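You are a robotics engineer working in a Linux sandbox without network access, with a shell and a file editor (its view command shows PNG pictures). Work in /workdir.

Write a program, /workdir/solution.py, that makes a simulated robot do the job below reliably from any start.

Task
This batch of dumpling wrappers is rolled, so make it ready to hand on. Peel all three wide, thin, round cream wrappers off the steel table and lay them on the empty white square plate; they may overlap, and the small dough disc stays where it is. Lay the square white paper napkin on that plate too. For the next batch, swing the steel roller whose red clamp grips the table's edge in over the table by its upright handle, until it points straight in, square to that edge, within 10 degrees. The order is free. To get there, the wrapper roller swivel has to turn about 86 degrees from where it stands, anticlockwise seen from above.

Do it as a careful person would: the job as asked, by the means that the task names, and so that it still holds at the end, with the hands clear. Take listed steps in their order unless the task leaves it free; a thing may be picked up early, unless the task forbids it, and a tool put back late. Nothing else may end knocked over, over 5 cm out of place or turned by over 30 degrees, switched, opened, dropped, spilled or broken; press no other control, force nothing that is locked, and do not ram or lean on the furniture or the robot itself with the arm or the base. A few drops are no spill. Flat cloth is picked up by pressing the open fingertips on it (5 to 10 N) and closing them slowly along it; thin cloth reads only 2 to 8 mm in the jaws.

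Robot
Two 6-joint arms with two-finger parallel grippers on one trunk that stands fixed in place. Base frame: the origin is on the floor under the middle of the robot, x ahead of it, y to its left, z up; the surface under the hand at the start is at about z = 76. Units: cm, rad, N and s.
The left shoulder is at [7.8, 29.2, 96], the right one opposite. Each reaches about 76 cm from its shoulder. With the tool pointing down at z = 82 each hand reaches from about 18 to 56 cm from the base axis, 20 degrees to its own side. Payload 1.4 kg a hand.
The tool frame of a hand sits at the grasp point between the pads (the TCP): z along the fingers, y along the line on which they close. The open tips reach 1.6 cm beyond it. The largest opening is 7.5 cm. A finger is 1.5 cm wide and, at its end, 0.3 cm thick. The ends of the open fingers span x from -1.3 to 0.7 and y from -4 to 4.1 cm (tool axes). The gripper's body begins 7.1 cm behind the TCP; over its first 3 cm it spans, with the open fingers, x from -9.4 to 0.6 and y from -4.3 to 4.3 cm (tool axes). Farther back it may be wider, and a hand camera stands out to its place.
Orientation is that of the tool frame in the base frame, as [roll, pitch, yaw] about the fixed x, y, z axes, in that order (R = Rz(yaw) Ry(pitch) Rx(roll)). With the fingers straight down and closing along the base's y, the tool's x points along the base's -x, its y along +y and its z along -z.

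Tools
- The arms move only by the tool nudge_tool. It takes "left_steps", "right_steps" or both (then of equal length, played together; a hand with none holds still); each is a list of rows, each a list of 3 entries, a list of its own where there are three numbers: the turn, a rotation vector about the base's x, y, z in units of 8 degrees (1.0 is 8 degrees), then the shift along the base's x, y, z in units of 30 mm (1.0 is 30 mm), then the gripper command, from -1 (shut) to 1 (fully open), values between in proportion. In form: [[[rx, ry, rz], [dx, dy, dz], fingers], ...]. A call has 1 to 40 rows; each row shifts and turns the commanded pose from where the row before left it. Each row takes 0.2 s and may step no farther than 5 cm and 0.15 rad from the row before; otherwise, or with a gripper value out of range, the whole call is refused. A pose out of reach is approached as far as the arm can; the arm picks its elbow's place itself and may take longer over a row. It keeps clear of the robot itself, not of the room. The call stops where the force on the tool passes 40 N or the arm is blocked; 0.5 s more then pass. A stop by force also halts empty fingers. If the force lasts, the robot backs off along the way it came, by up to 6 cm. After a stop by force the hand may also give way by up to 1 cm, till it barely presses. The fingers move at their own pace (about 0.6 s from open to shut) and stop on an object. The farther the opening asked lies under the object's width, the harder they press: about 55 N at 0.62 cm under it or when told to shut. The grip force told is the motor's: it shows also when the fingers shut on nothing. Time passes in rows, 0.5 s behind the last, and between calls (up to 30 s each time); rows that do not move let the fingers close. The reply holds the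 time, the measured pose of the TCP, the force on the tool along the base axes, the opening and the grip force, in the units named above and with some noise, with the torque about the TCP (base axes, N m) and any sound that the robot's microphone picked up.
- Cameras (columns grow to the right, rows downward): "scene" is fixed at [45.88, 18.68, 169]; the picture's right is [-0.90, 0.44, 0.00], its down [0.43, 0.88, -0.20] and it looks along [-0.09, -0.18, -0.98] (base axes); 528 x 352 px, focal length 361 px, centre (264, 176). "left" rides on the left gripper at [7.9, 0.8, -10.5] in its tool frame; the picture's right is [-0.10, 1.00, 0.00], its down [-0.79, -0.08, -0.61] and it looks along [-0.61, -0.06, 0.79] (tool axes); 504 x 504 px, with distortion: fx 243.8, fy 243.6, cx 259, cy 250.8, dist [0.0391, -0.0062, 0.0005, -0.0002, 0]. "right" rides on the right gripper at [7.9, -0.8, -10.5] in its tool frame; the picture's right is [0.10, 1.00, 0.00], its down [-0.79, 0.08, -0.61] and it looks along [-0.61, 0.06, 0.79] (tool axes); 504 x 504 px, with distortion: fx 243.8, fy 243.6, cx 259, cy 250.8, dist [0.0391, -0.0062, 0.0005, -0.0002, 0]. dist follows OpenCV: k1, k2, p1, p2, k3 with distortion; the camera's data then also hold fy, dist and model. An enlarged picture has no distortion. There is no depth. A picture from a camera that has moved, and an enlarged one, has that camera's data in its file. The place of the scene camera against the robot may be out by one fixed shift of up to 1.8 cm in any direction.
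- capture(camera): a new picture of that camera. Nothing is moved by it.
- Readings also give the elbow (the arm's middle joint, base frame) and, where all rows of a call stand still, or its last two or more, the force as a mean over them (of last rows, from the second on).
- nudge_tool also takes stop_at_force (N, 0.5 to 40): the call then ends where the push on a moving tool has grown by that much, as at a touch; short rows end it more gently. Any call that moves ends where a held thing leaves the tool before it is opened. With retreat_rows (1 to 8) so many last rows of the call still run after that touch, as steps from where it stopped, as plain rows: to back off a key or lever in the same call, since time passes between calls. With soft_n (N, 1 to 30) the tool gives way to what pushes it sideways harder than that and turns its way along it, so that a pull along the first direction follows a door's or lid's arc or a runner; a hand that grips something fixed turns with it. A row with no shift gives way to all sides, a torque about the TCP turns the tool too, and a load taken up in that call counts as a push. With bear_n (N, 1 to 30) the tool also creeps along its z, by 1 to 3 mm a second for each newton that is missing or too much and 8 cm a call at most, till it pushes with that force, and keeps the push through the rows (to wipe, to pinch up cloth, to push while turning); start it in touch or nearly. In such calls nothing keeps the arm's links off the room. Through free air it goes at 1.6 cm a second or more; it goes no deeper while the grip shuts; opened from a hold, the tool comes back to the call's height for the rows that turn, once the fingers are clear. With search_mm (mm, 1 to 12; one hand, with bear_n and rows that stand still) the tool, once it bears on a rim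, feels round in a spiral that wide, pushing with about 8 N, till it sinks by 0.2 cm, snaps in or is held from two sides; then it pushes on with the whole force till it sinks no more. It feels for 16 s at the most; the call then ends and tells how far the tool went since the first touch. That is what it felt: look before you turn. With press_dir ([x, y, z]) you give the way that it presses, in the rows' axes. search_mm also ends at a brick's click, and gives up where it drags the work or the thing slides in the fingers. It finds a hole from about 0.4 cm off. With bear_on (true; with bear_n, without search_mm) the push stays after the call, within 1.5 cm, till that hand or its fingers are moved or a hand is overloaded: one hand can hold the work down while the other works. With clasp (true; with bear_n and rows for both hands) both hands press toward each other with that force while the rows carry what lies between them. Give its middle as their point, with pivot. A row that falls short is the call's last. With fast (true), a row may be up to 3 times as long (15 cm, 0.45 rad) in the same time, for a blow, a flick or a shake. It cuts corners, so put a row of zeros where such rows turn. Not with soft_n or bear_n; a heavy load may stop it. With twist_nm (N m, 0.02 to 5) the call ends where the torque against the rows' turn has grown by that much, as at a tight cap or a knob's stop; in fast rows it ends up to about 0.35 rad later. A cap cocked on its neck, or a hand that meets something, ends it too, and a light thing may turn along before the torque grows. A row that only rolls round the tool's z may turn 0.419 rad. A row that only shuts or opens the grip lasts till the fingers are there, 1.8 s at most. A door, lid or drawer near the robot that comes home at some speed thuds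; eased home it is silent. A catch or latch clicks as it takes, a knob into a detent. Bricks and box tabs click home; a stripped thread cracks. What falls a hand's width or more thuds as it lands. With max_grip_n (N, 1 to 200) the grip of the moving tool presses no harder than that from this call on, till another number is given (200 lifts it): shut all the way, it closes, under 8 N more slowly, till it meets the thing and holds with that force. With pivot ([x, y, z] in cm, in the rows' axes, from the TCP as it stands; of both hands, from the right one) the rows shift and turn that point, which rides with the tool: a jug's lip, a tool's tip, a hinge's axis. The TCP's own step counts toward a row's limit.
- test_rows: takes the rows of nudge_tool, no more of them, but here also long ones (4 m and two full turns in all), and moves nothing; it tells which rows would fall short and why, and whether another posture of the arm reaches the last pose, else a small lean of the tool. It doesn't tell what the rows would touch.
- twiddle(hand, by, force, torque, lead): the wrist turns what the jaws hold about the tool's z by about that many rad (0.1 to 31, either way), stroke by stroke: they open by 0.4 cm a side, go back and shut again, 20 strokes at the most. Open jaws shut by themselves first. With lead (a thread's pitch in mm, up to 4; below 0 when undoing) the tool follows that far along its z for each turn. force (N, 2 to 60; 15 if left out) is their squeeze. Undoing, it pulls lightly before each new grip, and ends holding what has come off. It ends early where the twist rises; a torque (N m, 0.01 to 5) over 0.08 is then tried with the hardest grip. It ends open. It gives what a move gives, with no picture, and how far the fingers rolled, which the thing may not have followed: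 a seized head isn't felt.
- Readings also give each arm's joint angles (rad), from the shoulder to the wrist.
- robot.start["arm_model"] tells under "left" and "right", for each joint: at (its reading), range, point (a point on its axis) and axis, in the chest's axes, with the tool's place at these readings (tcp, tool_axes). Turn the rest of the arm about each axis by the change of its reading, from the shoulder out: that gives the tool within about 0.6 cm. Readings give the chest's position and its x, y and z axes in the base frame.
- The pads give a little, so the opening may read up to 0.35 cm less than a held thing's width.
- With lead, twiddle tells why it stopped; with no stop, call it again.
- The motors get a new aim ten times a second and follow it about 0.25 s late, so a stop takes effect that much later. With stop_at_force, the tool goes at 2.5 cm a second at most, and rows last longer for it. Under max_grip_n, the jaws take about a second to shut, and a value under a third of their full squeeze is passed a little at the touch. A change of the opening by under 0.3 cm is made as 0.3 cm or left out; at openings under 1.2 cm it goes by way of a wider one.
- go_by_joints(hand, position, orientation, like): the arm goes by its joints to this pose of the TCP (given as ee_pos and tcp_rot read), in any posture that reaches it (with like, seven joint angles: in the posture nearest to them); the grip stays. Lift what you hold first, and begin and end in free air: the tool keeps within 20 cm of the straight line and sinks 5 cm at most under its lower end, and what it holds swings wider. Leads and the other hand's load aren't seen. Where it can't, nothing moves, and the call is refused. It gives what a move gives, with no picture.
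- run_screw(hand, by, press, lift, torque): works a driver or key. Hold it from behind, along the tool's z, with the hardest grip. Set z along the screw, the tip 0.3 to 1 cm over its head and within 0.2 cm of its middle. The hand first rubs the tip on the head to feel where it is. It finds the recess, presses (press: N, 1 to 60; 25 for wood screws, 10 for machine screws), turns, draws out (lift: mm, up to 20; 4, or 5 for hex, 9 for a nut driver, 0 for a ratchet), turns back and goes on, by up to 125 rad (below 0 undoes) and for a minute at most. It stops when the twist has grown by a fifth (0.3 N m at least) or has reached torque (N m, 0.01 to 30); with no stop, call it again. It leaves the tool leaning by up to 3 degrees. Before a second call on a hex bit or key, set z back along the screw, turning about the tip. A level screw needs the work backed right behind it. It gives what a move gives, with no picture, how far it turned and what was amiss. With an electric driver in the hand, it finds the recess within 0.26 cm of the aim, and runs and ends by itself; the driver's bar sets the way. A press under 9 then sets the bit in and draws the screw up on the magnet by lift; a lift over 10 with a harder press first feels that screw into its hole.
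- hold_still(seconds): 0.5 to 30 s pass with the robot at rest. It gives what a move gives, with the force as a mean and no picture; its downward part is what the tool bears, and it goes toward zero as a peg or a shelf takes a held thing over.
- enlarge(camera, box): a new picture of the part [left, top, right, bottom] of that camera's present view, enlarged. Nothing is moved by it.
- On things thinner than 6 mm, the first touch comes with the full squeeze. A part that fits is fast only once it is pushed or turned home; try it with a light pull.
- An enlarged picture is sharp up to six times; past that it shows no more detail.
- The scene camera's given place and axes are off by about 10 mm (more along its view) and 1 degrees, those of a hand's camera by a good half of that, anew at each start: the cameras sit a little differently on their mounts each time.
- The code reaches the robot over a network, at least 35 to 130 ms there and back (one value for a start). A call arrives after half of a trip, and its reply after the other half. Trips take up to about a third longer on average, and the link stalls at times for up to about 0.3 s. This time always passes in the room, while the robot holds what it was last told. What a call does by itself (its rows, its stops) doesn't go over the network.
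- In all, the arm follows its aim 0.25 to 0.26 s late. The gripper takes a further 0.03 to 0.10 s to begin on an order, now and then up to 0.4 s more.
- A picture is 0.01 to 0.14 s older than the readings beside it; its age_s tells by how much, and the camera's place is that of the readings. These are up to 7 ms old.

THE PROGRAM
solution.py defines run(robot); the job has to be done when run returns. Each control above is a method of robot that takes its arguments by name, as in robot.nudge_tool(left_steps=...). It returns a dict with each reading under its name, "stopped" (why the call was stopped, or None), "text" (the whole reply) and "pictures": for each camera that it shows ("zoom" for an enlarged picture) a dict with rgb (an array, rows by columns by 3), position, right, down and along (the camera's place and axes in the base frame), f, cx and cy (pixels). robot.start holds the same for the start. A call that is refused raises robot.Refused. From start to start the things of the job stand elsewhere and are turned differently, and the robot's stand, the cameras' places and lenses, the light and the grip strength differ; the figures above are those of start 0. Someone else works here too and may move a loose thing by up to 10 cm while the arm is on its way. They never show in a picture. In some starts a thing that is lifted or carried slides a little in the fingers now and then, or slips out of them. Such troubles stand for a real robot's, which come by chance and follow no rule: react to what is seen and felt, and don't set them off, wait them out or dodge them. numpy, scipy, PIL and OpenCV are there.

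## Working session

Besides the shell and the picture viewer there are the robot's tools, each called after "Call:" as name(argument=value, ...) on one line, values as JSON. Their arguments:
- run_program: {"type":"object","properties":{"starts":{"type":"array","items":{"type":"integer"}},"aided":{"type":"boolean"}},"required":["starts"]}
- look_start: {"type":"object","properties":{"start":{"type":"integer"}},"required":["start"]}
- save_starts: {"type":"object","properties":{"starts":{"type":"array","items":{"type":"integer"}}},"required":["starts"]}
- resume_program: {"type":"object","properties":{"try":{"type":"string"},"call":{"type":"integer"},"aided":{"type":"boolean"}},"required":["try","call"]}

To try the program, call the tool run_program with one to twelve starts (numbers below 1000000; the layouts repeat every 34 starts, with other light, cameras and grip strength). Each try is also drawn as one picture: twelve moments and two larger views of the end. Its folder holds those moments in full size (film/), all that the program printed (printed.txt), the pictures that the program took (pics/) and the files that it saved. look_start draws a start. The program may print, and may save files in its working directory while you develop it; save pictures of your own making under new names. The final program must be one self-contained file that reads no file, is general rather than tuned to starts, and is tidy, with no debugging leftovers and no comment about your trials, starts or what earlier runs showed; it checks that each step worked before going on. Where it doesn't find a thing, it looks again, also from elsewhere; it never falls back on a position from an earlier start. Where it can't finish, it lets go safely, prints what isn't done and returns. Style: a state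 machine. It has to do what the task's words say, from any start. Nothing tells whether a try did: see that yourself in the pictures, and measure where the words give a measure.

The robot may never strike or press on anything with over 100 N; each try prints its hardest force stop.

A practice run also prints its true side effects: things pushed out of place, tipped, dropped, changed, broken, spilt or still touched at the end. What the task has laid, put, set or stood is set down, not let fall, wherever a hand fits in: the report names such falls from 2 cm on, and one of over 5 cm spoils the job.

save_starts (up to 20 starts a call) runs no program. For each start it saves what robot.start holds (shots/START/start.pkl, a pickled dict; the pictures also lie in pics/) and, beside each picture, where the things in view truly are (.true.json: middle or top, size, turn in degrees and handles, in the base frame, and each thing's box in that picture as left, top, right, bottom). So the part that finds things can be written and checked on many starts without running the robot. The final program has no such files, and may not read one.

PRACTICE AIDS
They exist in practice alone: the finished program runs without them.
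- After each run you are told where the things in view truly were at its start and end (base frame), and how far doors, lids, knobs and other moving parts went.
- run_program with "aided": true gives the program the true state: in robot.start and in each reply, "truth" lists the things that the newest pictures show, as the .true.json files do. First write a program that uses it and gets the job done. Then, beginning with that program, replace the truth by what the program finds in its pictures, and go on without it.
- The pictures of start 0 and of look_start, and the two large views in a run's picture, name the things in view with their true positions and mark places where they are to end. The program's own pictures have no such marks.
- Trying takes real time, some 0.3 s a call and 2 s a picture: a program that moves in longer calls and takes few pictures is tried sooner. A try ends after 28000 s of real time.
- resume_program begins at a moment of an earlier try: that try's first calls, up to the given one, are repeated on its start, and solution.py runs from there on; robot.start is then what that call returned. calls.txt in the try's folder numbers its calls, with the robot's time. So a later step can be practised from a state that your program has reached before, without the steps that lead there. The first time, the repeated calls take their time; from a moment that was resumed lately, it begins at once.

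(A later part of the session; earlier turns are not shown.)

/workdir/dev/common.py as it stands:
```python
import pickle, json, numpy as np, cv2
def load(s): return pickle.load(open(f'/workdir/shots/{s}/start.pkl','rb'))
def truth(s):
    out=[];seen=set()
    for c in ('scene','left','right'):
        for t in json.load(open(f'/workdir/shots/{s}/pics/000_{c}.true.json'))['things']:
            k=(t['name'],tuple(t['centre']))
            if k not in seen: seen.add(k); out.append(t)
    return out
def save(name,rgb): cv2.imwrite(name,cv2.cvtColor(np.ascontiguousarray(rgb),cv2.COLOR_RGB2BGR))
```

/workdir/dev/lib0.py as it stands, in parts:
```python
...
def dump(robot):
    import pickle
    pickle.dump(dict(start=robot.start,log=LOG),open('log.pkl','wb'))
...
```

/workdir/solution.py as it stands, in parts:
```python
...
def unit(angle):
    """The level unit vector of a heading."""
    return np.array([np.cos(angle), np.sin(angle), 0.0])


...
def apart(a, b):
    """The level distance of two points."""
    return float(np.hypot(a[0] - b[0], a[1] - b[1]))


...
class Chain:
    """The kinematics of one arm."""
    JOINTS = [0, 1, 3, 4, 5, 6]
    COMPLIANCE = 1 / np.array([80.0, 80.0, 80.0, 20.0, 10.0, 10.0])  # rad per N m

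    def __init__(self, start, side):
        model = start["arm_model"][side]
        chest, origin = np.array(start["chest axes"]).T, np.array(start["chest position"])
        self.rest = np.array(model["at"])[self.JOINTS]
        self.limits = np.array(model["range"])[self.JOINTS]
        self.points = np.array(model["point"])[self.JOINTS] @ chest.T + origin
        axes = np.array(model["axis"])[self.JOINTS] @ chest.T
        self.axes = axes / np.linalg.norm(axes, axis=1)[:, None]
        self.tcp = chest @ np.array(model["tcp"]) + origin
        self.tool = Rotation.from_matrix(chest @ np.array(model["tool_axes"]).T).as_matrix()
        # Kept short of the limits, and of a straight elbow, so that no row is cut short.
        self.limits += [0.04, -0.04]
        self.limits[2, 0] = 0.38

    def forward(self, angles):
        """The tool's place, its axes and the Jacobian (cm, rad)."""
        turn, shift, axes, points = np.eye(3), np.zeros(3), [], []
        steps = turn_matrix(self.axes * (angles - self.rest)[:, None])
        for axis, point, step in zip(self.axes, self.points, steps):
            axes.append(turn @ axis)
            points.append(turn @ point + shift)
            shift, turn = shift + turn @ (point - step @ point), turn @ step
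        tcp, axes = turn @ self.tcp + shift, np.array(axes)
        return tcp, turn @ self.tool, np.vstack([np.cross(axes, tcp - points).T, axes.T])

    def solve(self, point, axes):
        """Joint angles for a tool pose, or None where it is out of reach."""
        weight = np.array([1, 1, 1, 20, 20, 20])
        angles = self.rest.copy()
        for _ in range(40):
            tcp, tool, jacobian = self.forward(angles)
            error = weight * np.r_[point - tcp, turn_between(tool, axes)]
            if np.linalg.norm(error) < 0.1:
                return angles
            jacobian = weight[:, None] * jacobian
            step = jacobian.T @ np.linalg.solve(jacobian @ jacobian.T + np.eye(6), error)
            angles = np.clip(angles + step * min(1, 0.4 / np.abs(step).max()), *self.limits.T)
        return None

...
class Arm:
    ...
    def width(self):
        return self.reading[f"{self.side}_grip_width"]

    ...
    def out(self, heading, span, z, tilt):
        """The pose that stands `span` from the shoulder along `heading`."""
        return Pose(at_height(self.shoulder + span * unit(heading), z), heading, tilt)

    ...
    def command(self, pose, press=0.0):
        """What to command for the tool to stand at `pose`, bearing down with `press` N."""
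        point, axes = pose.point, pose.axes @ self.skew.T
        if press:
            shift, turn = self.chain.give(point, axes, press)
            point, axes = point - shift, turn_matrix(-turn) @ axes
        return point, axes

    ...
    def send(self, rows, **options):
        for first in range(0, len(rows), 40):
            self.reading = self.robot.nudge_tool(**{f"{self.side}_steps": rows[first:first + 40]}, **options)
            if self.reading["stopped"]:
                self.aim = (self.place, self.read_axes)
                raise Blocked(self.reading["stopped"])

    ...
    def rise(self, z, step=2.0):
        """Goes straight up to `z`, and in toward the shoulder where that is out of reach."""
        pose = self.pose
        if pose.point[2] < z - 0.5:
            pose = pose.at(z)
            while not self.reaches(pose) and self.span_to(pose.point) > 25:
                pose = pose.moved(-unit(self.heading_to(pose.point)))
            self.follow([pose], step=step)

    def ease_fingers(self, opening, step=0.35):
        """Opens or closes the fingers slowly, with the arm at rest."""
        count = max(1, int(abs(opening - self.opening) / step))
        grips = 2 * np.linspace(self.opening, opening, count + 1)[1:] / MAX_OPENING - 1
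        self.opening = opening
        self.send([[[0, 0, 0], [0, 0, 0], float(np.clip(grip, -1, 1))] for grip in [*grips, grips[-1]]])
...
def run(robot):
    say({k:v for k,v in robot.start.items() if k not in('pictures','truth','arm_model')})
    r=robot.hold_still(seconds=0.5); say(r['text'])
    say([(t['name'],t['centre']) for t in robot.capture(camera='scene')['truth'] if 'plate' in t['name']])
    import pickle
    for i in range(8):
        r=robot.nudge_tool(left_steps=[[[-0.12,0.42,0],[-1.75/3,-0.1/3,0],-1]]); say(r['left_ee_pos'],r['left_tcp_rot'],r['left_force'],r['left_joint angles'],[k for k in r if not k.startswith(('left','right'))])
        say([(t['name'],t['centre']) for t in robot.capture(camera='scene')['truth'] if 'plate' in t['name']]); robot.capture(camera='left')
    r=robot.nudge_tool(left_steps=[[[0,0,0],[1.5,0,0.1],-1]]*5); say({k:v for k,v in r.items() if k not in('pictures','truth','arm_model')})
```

```bash
cd /workdir/dev; cat > head0.py <<'EOF'
import itertools
from dataclasses import dataclass, field, replace

import cv2
import numpy as np
from scipy import ndimage, signal
from scipy.optimize import least_squares
from scipy.spatial.transform import Rotation

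DEG = np.pi / 180
UP = np.array([0.0, 0.0, 1.0])
TABLE = 76.0
MAX_OPENING = 7.5
FINGER_REACH = 1.6        # from the TCP to the fingertips
TOUCH = TABLE + 1.65      # height of the TCP with the fingertips on a sheet

EOF
cat > p_motion.py <<'EOF'

# ---------------------------------------------------------------- geometry

def unit(angle):
    """The level unit vector of a heading."""
    return np.array([np.cos(angle), np.sin(angle), 0.0])


def bearing(vector):
    return float(np.arctan2(vector[1], vector[0]))


def wrapped(angle):
    return (angle + np.pi) % (2 * np.pi) - np.pi


def at_height(point, z):
    return np.array([point[0], point[1], z], float)


def apart(a, b):
    """The level distance of two points."""
    return float(np.hypot(a[0] - b[0], a[1] - b[1]))


def turn_matrix(vector):
    return Rotation.from_rotvec(vector).as_matrix()


def turn_between(before, after):
    return Rotation.from_matrix(after @ before.T).as_rotvec()


@dataclass
class Pose:
    """A tool that leans out by `tilt` along `heading`, its fingertips `roll` off level."""
    point: np.ndarray
    heading: float
    tilt: float
    roll: float = 0.0

    @property
    def axes(self):
        c, s = np.cos(self.heading), np.sin(self.heading)
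        ct, st = np.cos(self.tilt), np.sin(self.tilt)
        level = np.array([[-ct * c, -s, st * c], [-ct * s, c, st * s], [-st, 0, -ct]])
        return turn_matrix(self.roll * unit(self.heading)) @ level

    def moved(self, shift):
        return replace(self, point=self.point + shift)

    def at(self, z):
        return replace(self, point=at_height(self.point, z))

    def back(self, distance):
        return self.moved(-distance * unit(self.heading))


# ---------------------------------------------------------------- arms

class Chain:
    """The kinematics of one arm."""
    JOINTS = [0, 1, 3, 4, 5, 6]
    COMPLIANCE = 1 / np.array([80.0, 80.0, 80.0, 20.0, 10.0, 10.0])  # rad per N m
    ELBOW_BEND = 0.5  # a straighter arm has its rows cut short

    def __init__(self, start, side):
        model = start["arm_model"][side]
        chest, origin = np.array(start["chest axes"]).T, np.array(start["chest position"])
        self.rest = np.array(model["at"])[self.JOINTS]
        self.limits = np.array(model["range"])[self.JOINTS] + [0.07, -0.07]
        self.limits[2, 0] = self.ELBOW_BEND
        self.points = np.array(model["point"])[self.JOINTS] @ chest.T + origin
        axes = np.array(model["axis"])[self.JOINTS] @ chest.T
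        self.axes = axes / np.linalg.norm(axes, axis=1)[:, None]
        self.tcp = chest @ np.array(model["tcp"]) + origin
        self.tool = Rotation.from_matrix(chest @ np.array(model["tool_axes"]).T).as_matrix()

    def forward(self, angles):
        """The tool's place, its axes and the Jacobian (cm, rad)."""
        turn, shift, axes, points = np.eye(3), np.zeros(3), [], []
        steps = turn_matrix(self.axes * (angles - self.rest)[:, None])
        for axis, point, step in zip(self.axes, self.points, steps):
            axes.append(turn @ axis)
            points.append(turn @ point + shift)
            shift, turn = shift + turn @ (point - step @ point), turn @ step
        tcp, axes = turn @ self.tcp + shift, np.array(axes)
        return tcp, turn @ self.tool, np.vstack([np.cross(axes, tcp - points).T, axes.T])

    def solve(self, point, axes, offsets):
        """The readings of joints that are `offsets` out at this tool pose; None if out of reach."""
        weight = np.array([1, 1, 1, 20, 20, 20])
        angles = self.rest.copy()
        for _ in range(40):
            tcp, tool, jacobian = self.forward(angles + offsets)
            error = weight * np.r_[point - tcp, turn_between(tool, axes)]
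            if np.linalg.norm(error) < 0.03:
                return angles
            jacobian = weight[:, None] * jacobian
            step = jacobian.T @ np.linalg.solve(jacobian @ jacobian.T + np.eye(6), error)
            before = angles
            angles = np.clip(angles + step * min(1, 0.4 / np.abs(step).max()), *self.limits.T)
            if np.abs(angles - before).max() < 1e-4:
                break
        return None

    def give(self, angles, force):
        """How far the soft joints yield to a push from below at the TCP."""
        return self.COMPLIANCE * self.forward(angles)[2][2] / 100 * force


class Errors:
    """How an arm and its camera truly stand against their readings."""
    SPREAD = np.r_[np.array([1.0, 1.2, 1.5, 3.5, 2.5, 2.5]) * DEG, [2.0] * 3, [0.5 * DEG] * 3, 0.3, 0.3, 0.45]

    def __init__(self, values=np.zeros(15)):
        self.values = values
        self.joints, self.shift, self.camera_turn, self.camera_shift = np.split(values, [6, 9, 12])


class Blocked(Exception):
    """A move could not be made to its end."""


class Arm:
    """One arm, moved by true tool poses."""

    def __init__(self, robot, side):
        self.robot, self.side = robot, side
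        self.outward = 1 if side == "left" else -1
        self.chain = Chain(robot.start, side)
        self.shoulder = self.chain.points[0]
        self.errors = Errors()
        self.reading = robot.start
        self.opening = self.width
        self.aim = self.read_tool

    def read(self, name):
        return np.array(self.reading[f"{self.side}_{name}"], float)

    @property
    def width(self):
        return float(self.read("grip_width"))

    @property
    def angles(self):
        return self.read("joint angles")[Chain.JOINTS]

    @property
    def read_tool(self):
        return self.read("ee_pos"), Rotation.from_euler("xyz", self.read("tcp_rot")).as_matrix()

    def true_tool(self, angles, errors):
        point, axes, _ = self.chain.forward(angles + errors.joints)
        return point + errors.shift, axes

    @property
    def pose(self):
        point, axes = self.true_tool(self.angles, self.errors)
        heading = wrapped(bearing(axes[:, 1]) - np.pi / 2)
        tilt = np.arctan2(axes[:, 2] @ unit(heading), -axes[2, 2])
        return Pose(point, heading, float(tilt), float(np.arcsin(axes[2, 1])))

    def heading_to(self, point):
        return bearing(np.asarray(point)[:2] - self.shoulder[:2])

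    def span_to(self, point):
        return apart(point, self.shoulder)

    def out(self, heading, span, z, tilt):
        """The pose that stands `span` from the shoulder along `heading`."""
        return Pose(at_height(self.shoulder + span * unit(heading), z), heading, tilt)

    def solve(self, pose):
        return self.chain.solve(pose.point - self.errors.shift, pose.axes, self.errors.joints)

    def cramped(self, pose):
        """Whether the hand would come too near its own shoulder."""
        return self.span_to(pose.point) < 19 + 0.4 * max(pose.tilt / DEG, 0)

    def reaches(self, pose):
        return not self.cramped(pose) and self.solve(pose) is not None

    def leaning(self, pose, most):
        """`pose`, leaning out as little farther as its reach needs; None past the tilt `most`."""
        low, high = pose.tilt, most
        if self.solve(pose) is not None:
            return None if self.cramped(pose) else pose
        if self.solve(replace(pose, tilt=high)) is None:
            return None
        while high - low > 1 * DEG:
            middle = (low + high) / 2
            low, high = (middle, high) if self.solve(replace(pose, tilt=middle)) is None else (low, middle)
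        return replace(pose, tilt=high)

    def drawn_in(self, pose):
        """`pose`, or the nearest one toward or away from the shoulder that is in reach."""
        inward = -unit(self.heading_to(pose.point)) * (1 if self.span_to(pose.point) > 35 else -1)
        for distance in np.arange(0, 25, 0.5):
            if self.reaches(pose.moved(distance * inward)):
                return pose.moved(distance * inward)
        raise Blocked("out of reach")

    def command(self, pose, press=0.0):
        """What to command for the tool to stand at `pose`, bearing down with `press` N."""
        angles = self.solve(pose)
        if angles is None:
            raise Blocked("out of reach")
        angles = np.clip(angles - self.chain.give(angles, press), *(self.chain.limits + [-0.04, 0.04]).T)
        return self.chain.forward(angles)[:2]

    def grip(self, opening):
        return float(np.clip(2 * opening / MAX_OPENING - 1, -1, 1))

    def send(self, rows, **options):
        for first in range(0, len(rows), 40):
            self.reading = self.robot.nudge_tool(**{f"{self.side}_steps": rows[first:first + 40]}, **options)
            if self.reading["stopped"] or "out of reach" in self.reading["text"]:
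                self.aim = self.read_tool
                raise Blocked(self.reading["stopped"] or "out of reach")

    def follow(self, poses, opening=None, step=2.5, dwell=0, press=0.0, **options):
        """Runs through `poses` in rows of at most `step` cm, then stands for `dwell` rows."""
        commands = [self.command(pose, press) for pose in poses]
        self.opening = self.opening if opening is None else opening
        grip, rows = self.grip(self.opening), []
        for point, axes in commands:
            shift, turn = point - self.aim[0], turn_between(self.aim[1], axes)
            count = max(1, int(np.ceil(max(np.linalg.norm(shift) / step, np.linalg.norm(turn) / 0.1))))
            rows += [[(turn / count / (8 * DEG)).tolist(), (shift / count / 3).tolist(), grip]] * count
            self.aim = (point, axes)
        self.send(rows + [[[0, 0, 0], [0, 0, 0], grip]] * dwell, **options)

    def on_aim(self):
        """In free air: whether the tool is where it was sent. If not, it starts afresh from there."""
        point, axes = self.read_tool
        if np.linalg.norm(point - self.aim[0]) < 1.8 and np.linalg.norm(turn_between(axes, self.aim[1])) < 4 * DEG:
            return True
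        self.aim = (point, axes)
        return False

    def swing_path(self, goal, step):
        """Poses that lead round the shoulder to `goal`, leaning out where they must."""
        start = self.pose
        ends = [np.array([self.heading_to(p.point), self.span_to(p.point), p.point[2], p.tilt,
                          wrapped(p.heading - self.heading_to(p.point))]) for p in (start, goal)]
        count = int(np.ceil(max(np.linalg.norm(goal.point - start.point) / step,
                                np.linalg.norm(turn_between(start.axes, goal.axes)) / 0.09, 1)))
        path = []
        for share in np.arange(1, count) / count:
            heading, span, z, tilt, aside = ends[0] + share * (ends[1] - ends[0])
            pose = replace(self.out(heading, span, z, tilt), heading=heading + aside)
            path.append(self.leaning(pose, tilt + 10 * DEG) or self.drawn_in(pose))
        return path + [goal]

    def travel(self, goal, opening=None, step=3.0):
        """Swings to `goal` through free air."""
        for _ in range(2):
            self.follow(self.swing_path(goal, step), opening, 1.4 * step, dwell=1)
            if self.on_aim():
                return
        raise Blocked("the hand did not arrive")

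    def rise(self, z, step=2.0):
        """Goes straight up to `z`, and in toward the shoulder where that is out of reach."""
        pose = self.pose
        if pose.point[2] < z - 0.5:
            heights = np.linspace(pose.point[2], z, int((z - pose.point[2]) / step) + 2)[1:]
            self.follow([self.drawn_in(pose.at(height)) for height in heights], step=1.5 * step)
            self.on_aim()

    def ease_fingers(self, opening, step=0.5):
        """Opens or closes the fingers slowly, with the arm at rest."""
        count = max(1, int(abs(opening - self.opening) / step))
        openings = np.linspace(self.opening, opening, count + 1)[1:]
        self.opening = opening
        self.send([[[0, 0, 0], [0, 0, 0], self.grip(each)] for each in openings])

EOF
cat > rec.py <<'EOF'

import pickle as _pk, time as _tm
def say(*a): print(*a,file=open('out.txt','a'))
class Recorder:
    def __init__(s,robot):
        s.r=robot; s.start=robot.start; s.Refused=robot.Refused; s.log=[]; s.tag=''
        _pk.dump({k:v for k,v in robot.start.items() if k!='pictures'},open('start.pkl','wb'))
    def __getattr__(s,name):
        def call(**k):
            r=getattr(s.r,name)(**k)
            e=dict(call=name,tag=s.tag,args={a:b for a,b in k.items() if 'steps' not in a},side='left' if 'left_steps' in k else 'right',r={a:b for a,b in r.items() if a not in('pictures',)},
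                   pics={c:{a:b for a,b in p.items() if a!='rgb'} for c,p in r.get('pictures',{}).items()})
            with open('log.pkl','ab') as f: _pk.dump(e,f)
            return r
        return call
EOF
cat > e8.py <<'EOF'
def sweep(arm):
    o=arm.outward
    return [arm.out(o*h*DEG,sp,z,t*DEG) for h,sp,z,t in ((-35,27,102,6),(0,25,103,2),(35,25,102,8),(68,27,103,4),(55,42,101,22),(22,43,103,26),(-5,44,101,22),(-30,44,102,28))]
def park(arm): arm.rise(98); arm.travel(arm.out(arm.outward*40*DEG,25,100,8*DEG),7.5)
def run(robot):
    robot=Recorder(robot); L=Arm(robot,'left'); R=Arm(robot,'right'); T=robot.start['truth']
    park(R); park(L); robot.tag='scene'; T=robot.capture(camera='scene')['truth']
    robot.tag='survey'
    for A in (R,L):
        for p in sweep(A): A.travel(p,step=3.5); robot.capture(camera=A.side)
        if A is R: park(R)
    if abs(robot.start['left_ee_pos'][0]-36.39)<0.3:
        for h in (-35,0,40,75):
          for z in (77.6,87,100):
            for tilt in (-10,2,15):
                ok=[]
                for span in (15,17,19,21,23,25):
                    g=L.out(h*DEG,span,z,tilt*DEG); m=L.out(h*DEG,32,z,tilt*DEG); m0=L.out(h*DEG,32,102,10*DEG)
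                    ps=[L.aim]+[(p.point,p.axes) for p in (m0,m,g)]
                    rows=[[(turn_between(a,b)/(8*DEG)).tolist(),((q-p)/3).tolist(),1] for (p,a),(q,b) in zip(ps,ps[1:])]
                    if 'every row is in reach' in robot.r.test_rows(left_steps=rows)['text']: break
                say(h,z,tilt,span)
    for t in T:
        kind='wrapper' if 'dumpling' in t['name'] else 'napkin' if 'napkin' in t['name'] else 'plate' if 'plate' in t['name'] else None
        if not kind: continue
        c=np.array(t['centre']); h=L.heading_to(c); robot.tag=kind
        g=L.leaning(Pose(at_height(c-(3.5 if kind=='napkin' else 0)*unit(h),TOUCH),h,2*DEG),52*DEG)
        L.travel(L.drawn_in(g.at(93 if kind=='plate' else 88)),7.5); robot.capture(camera='left')
    piv=np.array([t['pivot'] for t in T if 'swivel' in t['name']][0]); a0=bearing([t['axis'] for t in T if t['name']=='wrapper roller'][0])
    L.rise(97); robot.tag='handle'
    if piv[1]>5: A=L
    else: A=R; park(L)
    H=piv+27.2*unit(a0)
    A.travel(A.drawn_in(Pose(at_height(H-8*unit(a0),99),a0,15*DEG)),7.5); robot.capture(camera=A.side)
    A.travel(A.drawn_in(Pose(at_height(H-6*unit(a0),90),a0,40*DEG)),7.5); robot.capture(camera=A.side)
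EOF
cat head0.py p_motion.py rec.py e8.py > ../solution.py; cd ..; python3 -c "import solution"; python3 - <<'EOF'
import sys; sys.path.insert(0,'dev')
from common import *
for s in range(34):
    T=truth(s); st=load(s); g=lambda n:[t for t in T if n in t['name']]
    print(s,[t['centre'][:2] for t in g('plate')],[t['centre'][:2] for t in g('napkin')],int(st['pictures']['left']['rgb'].mean()),int(st['pictures']['scene']['rgb'].mean()),end=' | ' if s%2==0 else '\n')
EOF
```

```text
0 [[46.2, 14.0]] [[65.0, 2.0]] 84 86 | 1 [[44.4, 16.6]] [[65.0, 2.0]] 92 113
2 [[49.7, 14.9]] [[70.0, 2.0]] 94 128 | 3 [[44.7, 10.0]] [[65.0, -3.0]] 97 118
4 [[43.3, 13.4]] [[65.0, 2.0]] 96 136 | 5 [[43.3, 16.1]] [[65.0, 2.0]] 96 110
6 [[46.4, 18.3]] [[65.0, 7.0]] 99 107 | 7 [[45.2, 17.4]] [[65.0, 7.0]] 110 99
8 [[45.7, 16.8]] [[65.0, 7.0]] 77 106 | 9 [[50.5, 19.1]] [[70.0, 7.0]] 106 98
10 [[47.7, 9.0]] [[65.0, -3.0]] 95 102 | 11 [[43.7, 14.3]] [[65.0, 2.0]] 92 111
12 [[38.6, 15.5]] [[60.0, 2.0]] 95 103 | 13 [[46.2, 13.2]] [[65.0, 2.0]] 92 109
14 [[44.3, 7.7]] [[65.0, -3.0]] 100 123 | 15 [[46.7, 15.0]] [[65.0, 2.0]] 111 105
16 [[46.3, 18.3]] [[65.0, 7.0]] 93 103 | 17 [[40.5, 9.4]] [[60.0, 2.0]] 97 125
18 [[22.9, 49.4]] [[44.5, 54.5]] 106 132 | 19 [[48.8, 11.0]] [[70.0, 2.0]] 106 133
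20 [[48.4, 10.8]] [[65.0, -3.0]] 97 173 | 21 [[38.6, 14.0]] [[60.0, 2.0]] 71 98
22 [[45.5, 14.0]] [[65.0, 2.0]] 96 121 | 23 [[25.5, 41.4]] [[48.1, 51.0]] 135 182
24 [[23.1, 47.6]] [[44.5, 54.5]] 144 111 | 25 [[46.5, 18.3]] [[65.0, 7.0]] 114 104
26 [[43.7, 13.4]] [[65.0, 2.0]] 100 103 | 27 [[26.6, 33.4]] [[48.1, 43.9]] 114 133
28 [[43.6, 11.7]] [[65.0, 2.0]] 101 125 | 29 [[43.3, 13.9]] [[65.0, 2.0]] 102 122
30 [[44.6, 9.7]] [[65.0, 2.0]] 102 108 | 31 [[45.0, 20.3]] [[65.0, 7.0]] 80 102
32 [[49.9, 12.9]] [[70.0, 2.0]] 96 133 | 33 [[43.4, 14.9]] [[60.0, 2.0]] 83 89
```

Call:
run_program(starts=[0,36,77,20,23,24,52,61,21,65,121,150], aided=true)

```text
start 0: the program crashed; ended at 13 s after 7 calls; force stops 0; side effects: none; picture: runs/010_start0/film.png
truly, at the start (base frame, cm): finished dumpling wrapper middle [59.0, 31.0, 76.1], its own corners [[56.2, 33.9, 76.1], [56.2, 28.3, 76.1], [61.9, 28.0, 76.1], [61.8, 33.7, 76.1]], 100% lying open; plate of wrappers middle [46.2, 14.0, 77.0], turned -4.0 degrees; finished dumpling wrapper middle [47.0, 31.0, 76.1], its own corners [[44.1, 33.9, 76.1], [44.2, 28.2, 76.1], [50.0, 28.0, 76.1], [49.9, 33.9, 76.1]], 100% lying open; finished dumpling wrapper middle [65.0, 19.0, 76.1], its own corners [[62.2, 22.0, 76.1], [61.9, 16.1, 76.1], [68.1, 16.5, 76.1], [68.0, 21.8, 76.1]], 100% lying open; paper napkin middle [65.0, 2.0, 76.1], its own corners [[58.9, 5.5, 76.0], [60.9, -3.7, 76.0], [70.5, -1.9, 76.0], [68.7, 7.4, 76.1]], 100% lying open; wrapper roller swivel middle [37.6, -12.1, 78.1], turned to 0.0 degrees (shut 0.0, open 360.0); wrapper roller middle [39.0, -25.6, 78.0], turned to 0.0 degrees (shut 0.0, open 360.0); wrapper roller handle middle [40.8, -38.0, 81.7], turned to -0.0 degrees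 (shut 0.0, open 30.0); dough disc middle [45.0, -4.0, 76.5]; dough piece middle [70.2, -17.9, 77.2]; dough piece middle [71.5, -15.3, 77.3]; dough piece middle [72.9, 9.9, 77.2]; dough piece middle [75.8, -16.7, 77.1]; dough piece middle [74.9, -11.8, 77.2]; dough piece middle [77.2, -22.4, 77.2]; dough piece middle [77.9, -18.8, 77.1]
truly, at the end (base frame, cm): finished dumpling wrapper middle [59.0, 31.0, 76.1], its own corners [[56.2, 33.9, 76.1], [56.2, 28.3, 76.1], [61.9, 28.0, 76.1], [61.8, 33.7, 76.1]], 100% lying open; plate of wrappers middle [46.2, 14.0, 77.0], turned -4.0 degrees; finished dumpling wrapper middle [47.0, 31.0, 76.1], its own corners [[44.1, 33.9, 76.1], [44.2, 28.2, 76.1], [50.0, 28.0, 76.1], [49.9, 33.9, 76.1]], 100% lying open; finished dumpling wrapper middle [65.0, 19.0, 76.1], its own corners [[62.2, 22.0, 76.1], [61.9, 16.1, 76.1], [68.1, 16.5, 76.1], [68.0, 21.8, 76.1]], 100% lying open; paper napkin middle [65.0, 2.0, 76.1], its own corners [[58.9, 5.5, 76.0], [60.9, -3.7, 76.0], [70.5, -1.9, 76.0], [68.7, 7.4, 76.1]], 100% lying open; wrapper roller swivel middle [37.6, -12.1, 78.1], turned to 0.0 degrees (shut 0.0, open 360.0); wrapper roller middle [39.0, -25.6, 78.0], turned to 0.0 degrees (shut 0.0, open 360.0); dough disc middle [45.0, -4.0, 76.5]; wrapper roller handle middle [40.8, -38.0, 81.7], turned to -0.0 degrees (shut 0.0, open 30.0); plastic dough scraper middle [45.1, 75.0, 76.8], turned -78.0 degrees
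truly, parts that move: wrapper roller swivel turns from 0 (shut) to 360 (open) degrees: 0 at the start, 0 to 0 on the way, 0 at the end; wrapper roller turns from 0 (shut) to 360 (open) degrees: 0 at the start, 0 to 0 on the way, 0 at the end; wrapper roller handle turns from 0 (shut) to 30 (open) degrees: -0 at the start, -0 to -0 on the way, -0 at the end
Traceback (most recent call last):
  File "solution.py", line 319, in run
    for p in sweep(A): A.travel(p,step=3.5); robot.capture(camera=A.side)
                       ~~~~~~~~^^^^^^^^^^^^
  File "solution.py", line 275, in travel
    self.follow(self.swing_path(goal, step), opening, 1.4 * step, dwell=1)
    ~~~~~~~~~~~^^^^^^^^^^^^^^^^^^^^^^^^^^^^^^^^^^^^^^^^^^^^^^^^^^^^^^^^^^^
  File "solution.py", line 240, in follow
    commands = [self.command(pose, press) for pose in poses]
                ~~~~~~~~~~~~^^^^^^^^^^^^^
  File "solution.py", line 224, in command
    raise Blocked("out of reach")
<run_path>.Blocked: out of reach

start 36: the program crashed; ended at 11 s after 5 calls; force stops 0; side effects: none; picture: runs/010_start36/film.png
truly, at the start (base frame, cm): finished dumpling wrapper middle [64.0, 31.0, 76.1], its own corners [[61.2, 33.9, 76.1], [61.2, 28.3, 76.1], [66.9, 28.0, 76.1], [66.8, 33.7, 76.1]], 100% lying open; plate of wrappers middle [49.7, 14.9, 77.0], turned -165.0 degrees; finished dumpling wrapper middle [52.0, 31.0, 76.1], its own corners [[49.1, 33.9, 76.1], [49.2, 28.2, 76.1], [55.0, 28.0, 76.1], [54.9, 33.9, 76.1]], 100% lying open; finished dumpling wrapper middle [70.0, 19.0, 76.1], its own corners [[67.2, 22.0, 76.1], [66.9, 16.1, 76.1], [73.1, 16.5, 76.1], [73.0, 21.8, 76.1]], 100% lying open; paper napkin middle [70.0, 2.0, 76.1], its own corners [[63.9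, 5.5, 76.0], [65.9, -3.7, 76.0], [75.5, -1.9, 76.0], [73.7, 7.4, 76.1]], 100% lying open; wrapper roller swivel middle [42.6, -12.1, 78.1], turned to 0.0 degrees (shut 0.0, open 360.0); wrapper roller middle [44.0, -25.6, 78.0], turned to 0.0 degrees (shut 0.0, open 360.0); dough disc middle [50.0, -4.0, 76.5]; wrapper roller handle middle [45.8, -38.0, 81.7], turned to -0.0 degrees (shut 0.0, open 30.0)
truly, at the end (base frame, cm): finished dumpling wrapper middle [64.0, 31.0, 76.1], its own corners [[61.2, 33.9, 76.1], [61.2, 28.3, 76.1], [66.9, 28.0, 76.1], [66.8, 33.7, 76.1]], 100% lying open; plate of wrappers middle [49.7, 14.9, 77.0], turned -165.0 degrees; finished dumpling wrapper middle [52.0, 31.0, 76.1], its own corners [[49.1, 33.9, 76.1], [49.2, 28.2, 76.1], [55.0, 28.0, 76.1], [54.9, 33.9, 76.1]], 100% lying open; finished dumpling wrapper middle [70.0, 19.0, 76.1], its own corners [[67.2, 22.0, 76.1], [66.9, 16.1, 76.1], [73.1, 16.5, 76.1], [73.0, 21.8, 76.1]], 100% lying open; paper napkin middle [70.0, 2.0, 76.1], its own corners [[63.9, 5.5, 76.0], [65.9, -3.7, 76.0], [75.5, -1.9, 76.0], [73.7, 7.4, 76.1]], 100% lying open; wrapper roller swivel middle [42.6, -12.1, 78.1], turned to 0.0 degrees (shut 0.0, open 360.0); wrapper roller middle [44.0, -25.6, 78.0], turned to 0.0 degrees (shut 0.0, open 360.0); dough disc middle [50.0, -4.0, 76.5]; wrapper roller handle middle [45.8, -38.0, 81.7], turned to -0.0 degrees (shut 0.0, open 30.0)
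truly, parts that move: wrapper roller swivel turns from 0 (shut) to 360 (open) degrees: 0 at the start, 0 to 0 on the way, 0 at the end; wrapper roller turns from 0 (shut) to 360 (open) degrees: 0 at the start, 0 to 0 on the way, 0 at the end; wrapper roller handle turns from 0 (shut) to 30 (open) degrees: -0 at the start, -0 to -0 on the way, -0 at the end
Traceback (most recent call last):
  File "solution.py", line 319, in run
    for p in sweep(A): A.travel(p,step=3.5); robot.capture(camera=A.side)
                       ~~~~~~~~^^^^^^^^^^^^
  File "solution.py", line 275, in travel
    self.follow(self.swing_path(goal, step), opening, 1.4 * step, dwell=1)
    ~~~~~~~~~~~^^^^^^^^^^^^^^^^^^^^^^^^^^^^^^^^^^^^^^^^^^^^^^^^^^^^^^^^^^^
  File "solution.py", line 240, in follow
    commands = [self.command(pose, press) for pose in poses]
                ~~~~~~~~~~~~^^^^^^^^^^^^^
  File "solution.py", line 224, in command
    raise Blocked("out of reach")
<run_path>.Blocked: out of reach

start 77: the program crashed; ended at 12 s after 7 calls; force stops 0; side effects: none; picture: runs/010_start77/film.png
truly, at the start (base frame, cm): finished dumpling wrapper middle [64.0, 36.0, 76.1], its own corners [[61.2, 38.9, 76.1], [61.2, 33.3, 76.1], [66.9, 33.0, 76.1], [66.8, 38.7, 76.1]], 100% lying open; plate of wrappers middle [50.5, 19.1, 77.0], turned 98.0 degrees; finished dumpling wrapper middle [52.0, 36.0, 76.1], its own corners [[49.1, 38.9, 76.1], [49.2, 33.2, 76.1], [55.0, 33.0, 76.1], [54.9, 38.9, 76.1]], 100% lying open; finished dumpling wrapper middle [70.0, 24.0, 76.1], its own corners [[67.2, 27.0, 76.1], [66.9, 21.1, 76.1], [73.1, 21.5, 76.1], [73.0, 26.8, 76.1]], 100% lying open; paper napkin middle [70.0, 7.0, 76.1], its own corners [[63.9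, 10.5, 76.0], [65.9, 1.3, 76.0], [75.5, 3.1, 76.0], [73.7, 12.4, 76.1]], 100% lying open; wrapper roller swivel middle [42.6, -7.1, 78.1], turned to 0.0 degrees (shut 0.0, open 360.0); wrapper roller middle [44.0, -20.6, 78.0], turned to 0.0 degrees (shut 0.0, open 360.0); wrapper roller handle middle [45.8, -33.0, 81.7], turned to -0.0 degrees (shut 0.0, open 30.0); dough disc middle [50.0, 1.0, 76.5]; dough piece middle [75.2, -12.9, 77.2]; dough piece middle [77.9, 14.9, 77.2]
truly, at the end (base frame, cm): finished dumpling wrapper middle [64.0, 36.0, 76.1], its own corners [[61.2, 38.9, 76.1], [61.2, 33.3, 76.1], [66.9, 33.0, 76.1], [66.8, 38.7, 76.1]], 100% lying open; plate of wrappers middle [50.5, 19.1, 77.0], turned 98.0 degrees; finished dumpling wrapper middle [52.0, 36.0, 76.1], its own corners [[49.1, 38.9, 76.1], [49.2, 33.2, 76.1], [55.0, 33.0, 76.1], [54.9, 38.9, 76.1]], 100% lying open; finished dumpling wrapper middle [70.0, 24.0, 76.1], its own corners [[67.2, 27.0, 76.1], [66.9, 21.1, 76.1], [73.1, 21.5, 76.1], [73.0, 26.8, 76.1]], 100% lying open; paper napkin middle [70.0, 7.0, 76.1], its own corners [[63.9, 10.5, 76.0], [65.9, 1.3, 76.0], [75.5, 3.1, 76.0], [73.7, 12.4, 76.1]], 100% lying open; wrapper roller swivel middle [42.6, -7.1, 78.1], turned to 0.0 degrees (shut 0.0, open 360.0); wrapper roller middle [44.0, -20.6, 78.0], turned to 0.0 degrees (shut 0.0, open 360.0); wrapper roller handle middle [45.8, -33.0, 81.7], turned to -0.0 degrees (shut 0.0, open 30.0); dough disc middle [50.0, 1.0, 76.5]
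truly, parts that move: wrapper roller swivel turns from 0 (shut) to 360 (open) degrees: 0 at the start, 0 to 0 on the way, 0 at the end; wrapper roller turns from 0 (shut) to 360 (open) degrees: 0 at the start, 0 to 0 on the way, 0 at the end; wrapper roller handle turns from 0 (shut) to 30 (open) degrees: -0 at the start, -0 to -0 on the way, -0 at the end
Traceback (most recent call last):
  File "solution.py", line 319, in run
    for p in sweep(A): A.travel(p,step=3.5); robot.capture(camera=A.side)
                       ~~~~~~~~^^^^^^^^^^^^
  File "solution.py", line 275, in travel
    self.follow(self.swing_path(goal, step), opening, 1.4 * step, dwell=1)
    ~~~~~~~~~~~^^^^^^^^^^^^^^^^^^^^^^^^^^^^^^^^^^^^^^^^^^^^^^^^^^^^^^^^^^^
  File "solution.py", line 240, in follow
    commands = [self.command(pose, press) for pose in poses]
                ~~~~~~~~~~~~^^^^^^^^^^^^^
  File "solution.py", line 224, in command
    raise Blocked("out of reach")
<run_path>.Blocked: out of reach

start 20: the program crashed; ended at 10 s after 5 calls; force stops 0; side effects: none; picture: runs/010_start20/film.png
truly, at the start (base frame, cm): finished dumpling wrapper middle [59.0, 26.0, 76.1], its own corners [[56.2, 28.9, 76.1], [56.2, 23.3, 76.1], [61.9, 23.0, 76.1], [61.8, 28.7, 76.1]], 100% lying open; plate of wrappers middle [48.4, 10.8, 77.0], turned 6.0 degrees; finished dumpling wrapper middle [47.0, 26.0, 76.1], its own corners [[44.1, 28.9, 76.1], [44.2, 23.2, 76.1], [50.0, 23.0, 76.1], [49.9, 28.9, 76.1]], 100% lying open; finished dumpling wrapper middle [65.0, 14.0, 76.1], its own corners [[62.2, 17.0, 76.1], [61.9, 11.1, 76.1], [68.1, 11.5, 76.1], [68.0, 16.8, 76.1]], 100% lying open; paper napkin middle [65.0, -3.0, 76.1], its own corners [[58.9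, 0.5, 76.0], [60.9, -8.7, 76.0], [70.5, -6.9, 76.0], [68.7, 2.4, 76.1]], 100% lying open; wrapper roller swivel middle [37.6, -17.1, 78.1], turned to 0.0 degrees (shut 0.0, open 360.0); wrapper roller middle [39.0, -30.6, 78.0], turned to 0.0 degrees (shut 0.0, open 360.0); wrapper roller handle middle [40.8, -43.0, 81.7], turned to -0.0 degrees (shut 0.0, open 30.0); dough disc middle [45.0, -9.0, 76.5]
truly, at the end (base frame, cm): finished dumpling wrapper middle [59.0, 26.0, 76.1], its own corners [[56.2, 28.9, 76.1], [56.2, 23.3, 76.1], [61.9, 23.0, 76.1], [61.8, 28.7, 76.1]], 100% lying open; plate of wrappers middle [48.4, 10.8, 77.0], turned 6.0 degrees; finished dumpling wrapper middle [47.0, 26.0, 76.1], its own corners [[44.1, 28.9, 76.1], [44.2, 23.2, 76.1], [50.0, 23.0, 76.1], [49.9, 28.9, 76.1]], 100% lying open; finished dumpling wrapper middle [65.0, 14.0, 76.1], its own corners [[62.2, 17.0, 76.1], [61.9, 11.1, 76.1], [68.1, 11.5, 76.1], [68.0, 16.8, 76.1]], 100% lying open; paper napkin middle [65.0, -3.0, 76.1], its own corners [[58.9, 0.5, 76.0], [60.9, -8.7, 76.0], [70.5, -6.9, 76.0], [68.7, 2.4, 76.1]], 100% lying open; wrapper roller swivel middle [37.6, -17.1, 78.1], turned to 0.0 degrees (shut 0.0, open 360.0); wrapper roller middle [39.0, -30.6, 78.0], turned to 0.0 degrees (shut 0.0, open 360.0); dough disc middle [45.0, -9.0, 76.5]; wrapper roller handle middle [40.8, -43.0, 81.7], turned to -0.0 degrees (shut 0.0, open 30.0); plastic dough scraper middle [45.1, 70.0, 76.8], turned -78.0 degrees
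truly, parts that move: wrapper roller swivel turns from 0 (shut) to 360 (open) degrees: 0 at the start, 0 to 0 on the way, 0 at the end; wrapper roller turns from 0 (shut) to 360 (open) degrees: 0 at the start, 0 to 0 on the way, 0 at the end; wrapper roller handle turns from 0 (shut) to 30 (open) degrees: -0 at the start, -0 to -0 on the way, -0 at the end
Traceback (most recent call last):
  File "solution.py", line 319, in run
    for p in sweep(A): A.travel(p,step=3.5); robot.capture(camera=A.side)
                       ~~~~~~~~^^^^^^^^^^^^
  File "solution.py", line 275, in travel
    self.follow(self.swing_path(goal, step), opening, 1.4 * step, dwell=1)
    ~~~~~~~~~~~^^^^^^^^^^^^^^^^^^^^^^^^^^^^^^^^^^^^^^^^^^^^^^^^^^^^^^^^^^^
  File "solution.py", line 240, in follow
    commands = [self.command(pose, press) for pose in poses]
                ~~~~~~~~~~~~^^^^^^^^^^^^^
  File "solution.py", line 224, in command
    raise Blocked("out of reach")
<run_path>.Blocked: out of reach

start 23: the program crashed; ended at 12 s after 7 calls; force stops 0; side effects: none; picture: runs/010_start23/film.png
truly, at the start (base frame, cm): finished dumpling wrapper middle [23.3, 67.2, 76.1], its own corners [[19.3, 67.2, 76.1], [23.3, 63.3, 76.1], [27.5, 67.1, 76.1], [23.4, 71.1, 76.1]], 100% lying open; plate of wrappers middle [25.5, 41.4, 77.0], turned -129.0 degrees; finished dumpling wrapper middle [14.8, 58.7, 76.1], its own corners [[10.7, 58.7, 76.1], [14.8, 54.8, 76.1], [19.1, 58.7, 76.1], [14.8, 62.7, 76.1]], 100% lying open; finished dumpling wrapper middle [36.0, 62.9, 76.1], its own corners [[32.0, 63.1, 76.1], [35.9, 58.7, 76.1], [40.0, 63.4, 76.1], [36.2, 67.1, 76.1]], 100% lying open; paper napkin middle [48.1, 51.0, 76.1], its own corners [[41.3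, 49.1, 76.0], [49.2, 44.0, 76.0], [54.7, 52.1, 76.0], [46.8, 57.4, 76.1]], 100% lying open; wrapper roller swivel middle [38.7, 21.6, 78.1], turned to 0.0 degrees (shut 0.0, open 360.0); dough disc middle [38.2, 32.5, 76.5]; wrapper roller middle [49.2, 13.1, 78.0], turned to 0.0 degrees (shut 0.0, open 360.0); wrapper roller handle middle [59.3, 5.6, 81.7], turned to -0.0 degrees (shut 0.0, open 30.0); dough piece middle [48.0, 62.1, 77.2]
truly, at the end (base frame, cm): finished dumpling wrapper middle [23.3, 67.2, 76.1], its own corners [[19.3, 67.2, 76.1], [23.3, 63.3, 76.1], [27.5, 67.1, 76.1], [23.4, 71.1, 76.1]], 100% lying open; plate of wrappers middle [25.5, 41.4, 77.0], turned -129.0 degrees; finished dumpling wrapper middle [14.8, 58.7, 76.1], its own corners [[10.7, 58.7, 76.1], [14.8, 54.8, 76.1], [19.1, 58.7, 76.1], [14.8, 62.7, 76.1]], 100% lying open; finished dumpling wrapper middle [36.0, 62.9, 76.1], its own corners [[32.0, 63.1, 76.1], [35.9, 58.7, 76.1], [40.0, 63.4, 76.1], [36.2, 67.1, 76.1]], 100% lying open; paper napkin middle [48.1, 51.0, 76.1], its own corners [[41.3, 49.1, 76.0], [49.2, 44.0, 76.0], [54.7, 52.1, 76.0], [46.8, 57.4, 76.1]], 100% lying open; wrapper roller swivel middle [38.7, 21.6, 78.1], turned to 0.0 degrees (shut 0.0, open 360.0); dough disc middle [38.2, 32.5, 76.5]; dough piece middle [48.0, 62.1, 77.2]; dough piece middle [43.2, 72.8, 77.1]; dough piece middle [55.1, 59.5, 77.2]; dough piece middle [52.0, 65.6, 77.2]; dough piece middle [42.1, 75.7, 77.2]; dough piece middle [45.9, 74.3, 77.2]; dough piece middle [51.7, 68.9, 77.3]; wrapper roller middle [49.2, 13.1, 78.0], turned to 0.0 degrees (shut 0.0, open 360.0); wrapper roller handle middle [59.3, 5.6, 81.7], turned to -0.0 degrees (shut 0.0, open 30.0)
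truly, parts that move: wrapper roller swivel turns from 0 (shut) to 360 (open) degrees: 0 at the start, 0 to 0 on the way, 0 at the end; wrapper roller turns from 0 (shut) to 360 (open) degrees: 0 at the start, 0 to 0 on the way, 0 at the end; wrapper roller handle turns from 0 (shut) to 30 (open) degrees: -0 at the start, -0 to -0 on the way, -0 at the end
Traceback (most recent call last):
  File "solution.py", line 319, in run
    for p in sweep(A): A.travel(p,step=3.5); robot.capture(camera=A.side)
                       ~~~~~~~~^^^^^^^^^^^^
  File "solution.py", line 275, in travel
    self.follow(self.swing_path(goal, step), opening, 1.4 * step, dwell=1)
    ~~~~~~~~~~~^^^^^^^^^^^^^^^^^^^^^^^^^^^^^^^^^^^^^^^^^^^^^^^^^^^^^^^^^^^
  File "solution.py", line 240, in follow
    commands = [self.command(pose, press) for pose in poses]
                ~~~~~~~~~~~~^^^^^^^^^^^^^
  File "solution.py", line 224, in command
    raise Blocked("out of reach")
<run_path>.Blocked: out of reach

start 24: the program crashed; ended at 13 s after 7 calls; force stops 0; side effects: none; picture: runs/010_start24/film.png
truly, at the start (base frame, cm): finished dumpling wrapper middle [19.8, 70.7, 76.1], its own corners [[15.8, 70.8, 76.1], [19.8, 66.8, 76.1], [23.9, 70.7, 76.1], [19.9, 74.7, 76.1]], 100% lying open; plate of wrappers middle [23.1, 47.6, 77.0], turned 20.0 degrees; finished dumpling wrapper middle [11.3, 62.2, 76.1], its own corners [[7.2, 62.2, 76.1], [11.3, 58.3, 76.1], [15.6, 62.2, 76.1], [11.3, 66.3, 76.1]], 100% lying open; finished dumpling wrapper middle [32.5, 66.5, 76.1], its own corners [[28.4, 66.6, 76.1], [32.4, 62.3, 76.1], [36.5, 66.9, 76.1], [32.6, 70.6, 76.1]], 100% lying open; paper napkin middle [44.5, 54.5, 76.1], its own corners [[37.8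, 52.6, 76.0], [45.7, 47.5, 76.0], [51.2, 55.6, 76.0], [43.3, 60.9, 76.1]], 100% lying open; wrapper roller swivel middle [35.2, 25.1, 78.1], turned to 0.0 degrees (shut 0.0, open 360.0); dough disc middle [34.6, 36.0, 76.5]; wrapper roller middle [45.7, 16.6, 78.0], turned to 0.0 degrees (shut 0.0, open 360.0); dough piece middle [44.5, 65.6, 77.2]; dough piece middle [51.6, 63.0, 77.2]; wrapper roller handle middle [55.8, 9.1, 81.7], turned to -0.0 degrees (shut 0.0, open 30.0); dough piece middle [61.4, 46.9, 77.3]; dough piece middle [55.0, 61.5, 77.2]; dough piece middle [62.3, 44.1, 77.2]; dough piece middle [61.3, 51.7, 77.2]; dough piece middle [48.5, 69.1, 77.2]
truly, at the end (base frame, cm): finished dumpling wrapper middle [19.8, 70.7, 76.1], its own corners [[15.8, 70.8, 76.1], [19.8, 66.8, 76.1], [23.9, 70.7, 76.1], [19.9, 74.7, 76.1]], 100% lying open; plate of wrappers middle [23.1, 47.6, 77.0], turned 20.0 degrees; finished dumpling wrapper middle [11.3, 62.2, 76.1], its own corners [[7.2, 62.2, 76.1], [11.3, 58.3, 76.1], [15.6, 62.2, 76.1], [11.3, 66.3, 76.1]], 100% lying open; finished dumpling wrapper middle [32.5, 66.5, 76.1], its own corners [[28.4, 66.6, 76.1], [32.4, 62.3, 76.1], [36.5, 66.9, 76.1], [32.6, 70.6, 76.1]], 100% lying open; paper napkin middle [44.5, 54.5, 76.1], its own corners [[37.8, 52.6, 76.0], [45.7, 47.5, 76.0], [51.2, 55.6, 76.0], [43.3, 60.9, 76.1]], 100% lying open; wrapper roller swivel middle [35.2, 25.1, 78.1], turned to 0.0 degrees (shut 0.0, open 360.0); dough disc middle [34.6, 36.0, 76.5]; dough piece middle [44.5, 65.6, 77.2]; dough piece middle [51.6, 63.0, 77.2]; dough piece middle [48.5, 69.1, 77.2]; dough piece middle [55.0, 61.5, 77.2]; dough piece middle [39.7, 76.3, 77.1]; dough piece middle [52.4, 66.5, 77.2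]; dough piece middle [48.2, 72.4, 77.3]; wrapper roller handle middle [55.8, 9.1, 81.7], turned to -0.0 degrees (shut 0.0, open 30.0); wrapper roller middle [45.7, 16.6, 78.0], turned to 0.0 degrees (shut 0.0, open 360.0)
truly, parts that move: wrapper roller swivel turns from 0 (shut) to 360 (open) degrees: 0 at the start, 0 to 0 on the way, 0 at the end; wrapper roller turns from 0 (shut) to 360 (open) degrees: 0 at the start, 0 to 0 on the way, 0 at the end; wrapper roller handle turns from 0 (shut) to 30 (open) degrees: -0 at the start, -0 to -0 on the way, -0 at the end
Traceback (most recent call last):
  File "solution.py", line 319, in run
    for p in sweep(A): A.travel(p,step=3.5); robot.capture(camera=A.side)
                       ~~~~~~~~^^^^^^^^^^^^
  File "solution.py", line 275, in travel
    self.follow(self.swing_path(goal, step), opening, 1.4 * step, dwell=1)
    ~~~~~~~~~~~^^^^^^^^^^^^^^^^^^^^^^^^^^^^^^^^^^^^^^^^^^^^^^^^^^^^^^^^^^^
  File "solution.py", line 240, in follow
    commands = [self.command(pose, press) for pose in poses]
                ~~~~~~~~~~~~^^^^^^^^^^^^^
  File "solution.py", line 224, in command
    raise Blocked("out of reach")
<run_path>.Blocked: out of reach

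start 52: the program crashed; ended at 13 s after 7 calls; force stops 0; side effects: none; picture: runs/010_start52/film.png
truly, at the start (base frame, cm): finished dumpling wrapper middle [19.8, 70.7, 76.1], its own corners [[15.8, 70.8, 76.1], [19.8, 66.8, 76.1], [23.9, 70.7, 76.1], [19.9, 74.7, 76.1]], 100% lying open; plate of wrappers middle [22.9, 49.4, 77.0], turned -139.0 degrees; finished dumpling wrapper middle [11.3, 62.2, 76.1], its own corners [[7.2, 62.2, 76.1], [11.3, 58.3, 76.1], [15.6, 62.2, 76.1], [11.3, 66.3, 76.1]], 100% lying open; finished dumpling wrapper middle [32.5, 66.5, 76.1], its own corners [[28.4, 66.6, 76.1], [32.4, 62.3, 76.1], [36.5, 66.9, 76.1], [32.6, 70.6, 76.1]], 100% lying open; paper napkin middle [44.5, 54.5, 76.1], its own corners [[37.8, 52.6, 76.0], [45.7, 47.5, 76.0], [51.2, 55.6, 76.0], [43.3, 60.9, 76.1]], 100% lying open; wrapper roller swivel middle [35.2, 25.1, 78.1], turned to 0.0 degrees (shut 0.0, open 360.0); dough disc middle [34.6, 36.0, 76.5]; wrapper roller middle [45.7, 16.6, 78.0], turned to 0.0 degrees (shut 0.0, open 360.0); wrapper roller handle middle [55.8, 9.1, 81.7], turned to -0.0 degrees (shut 0.0, open 30.0); dough piece middle [62.3, 44.1, 77.2]; dough piece middle [61.4, 46.9, 77.3]
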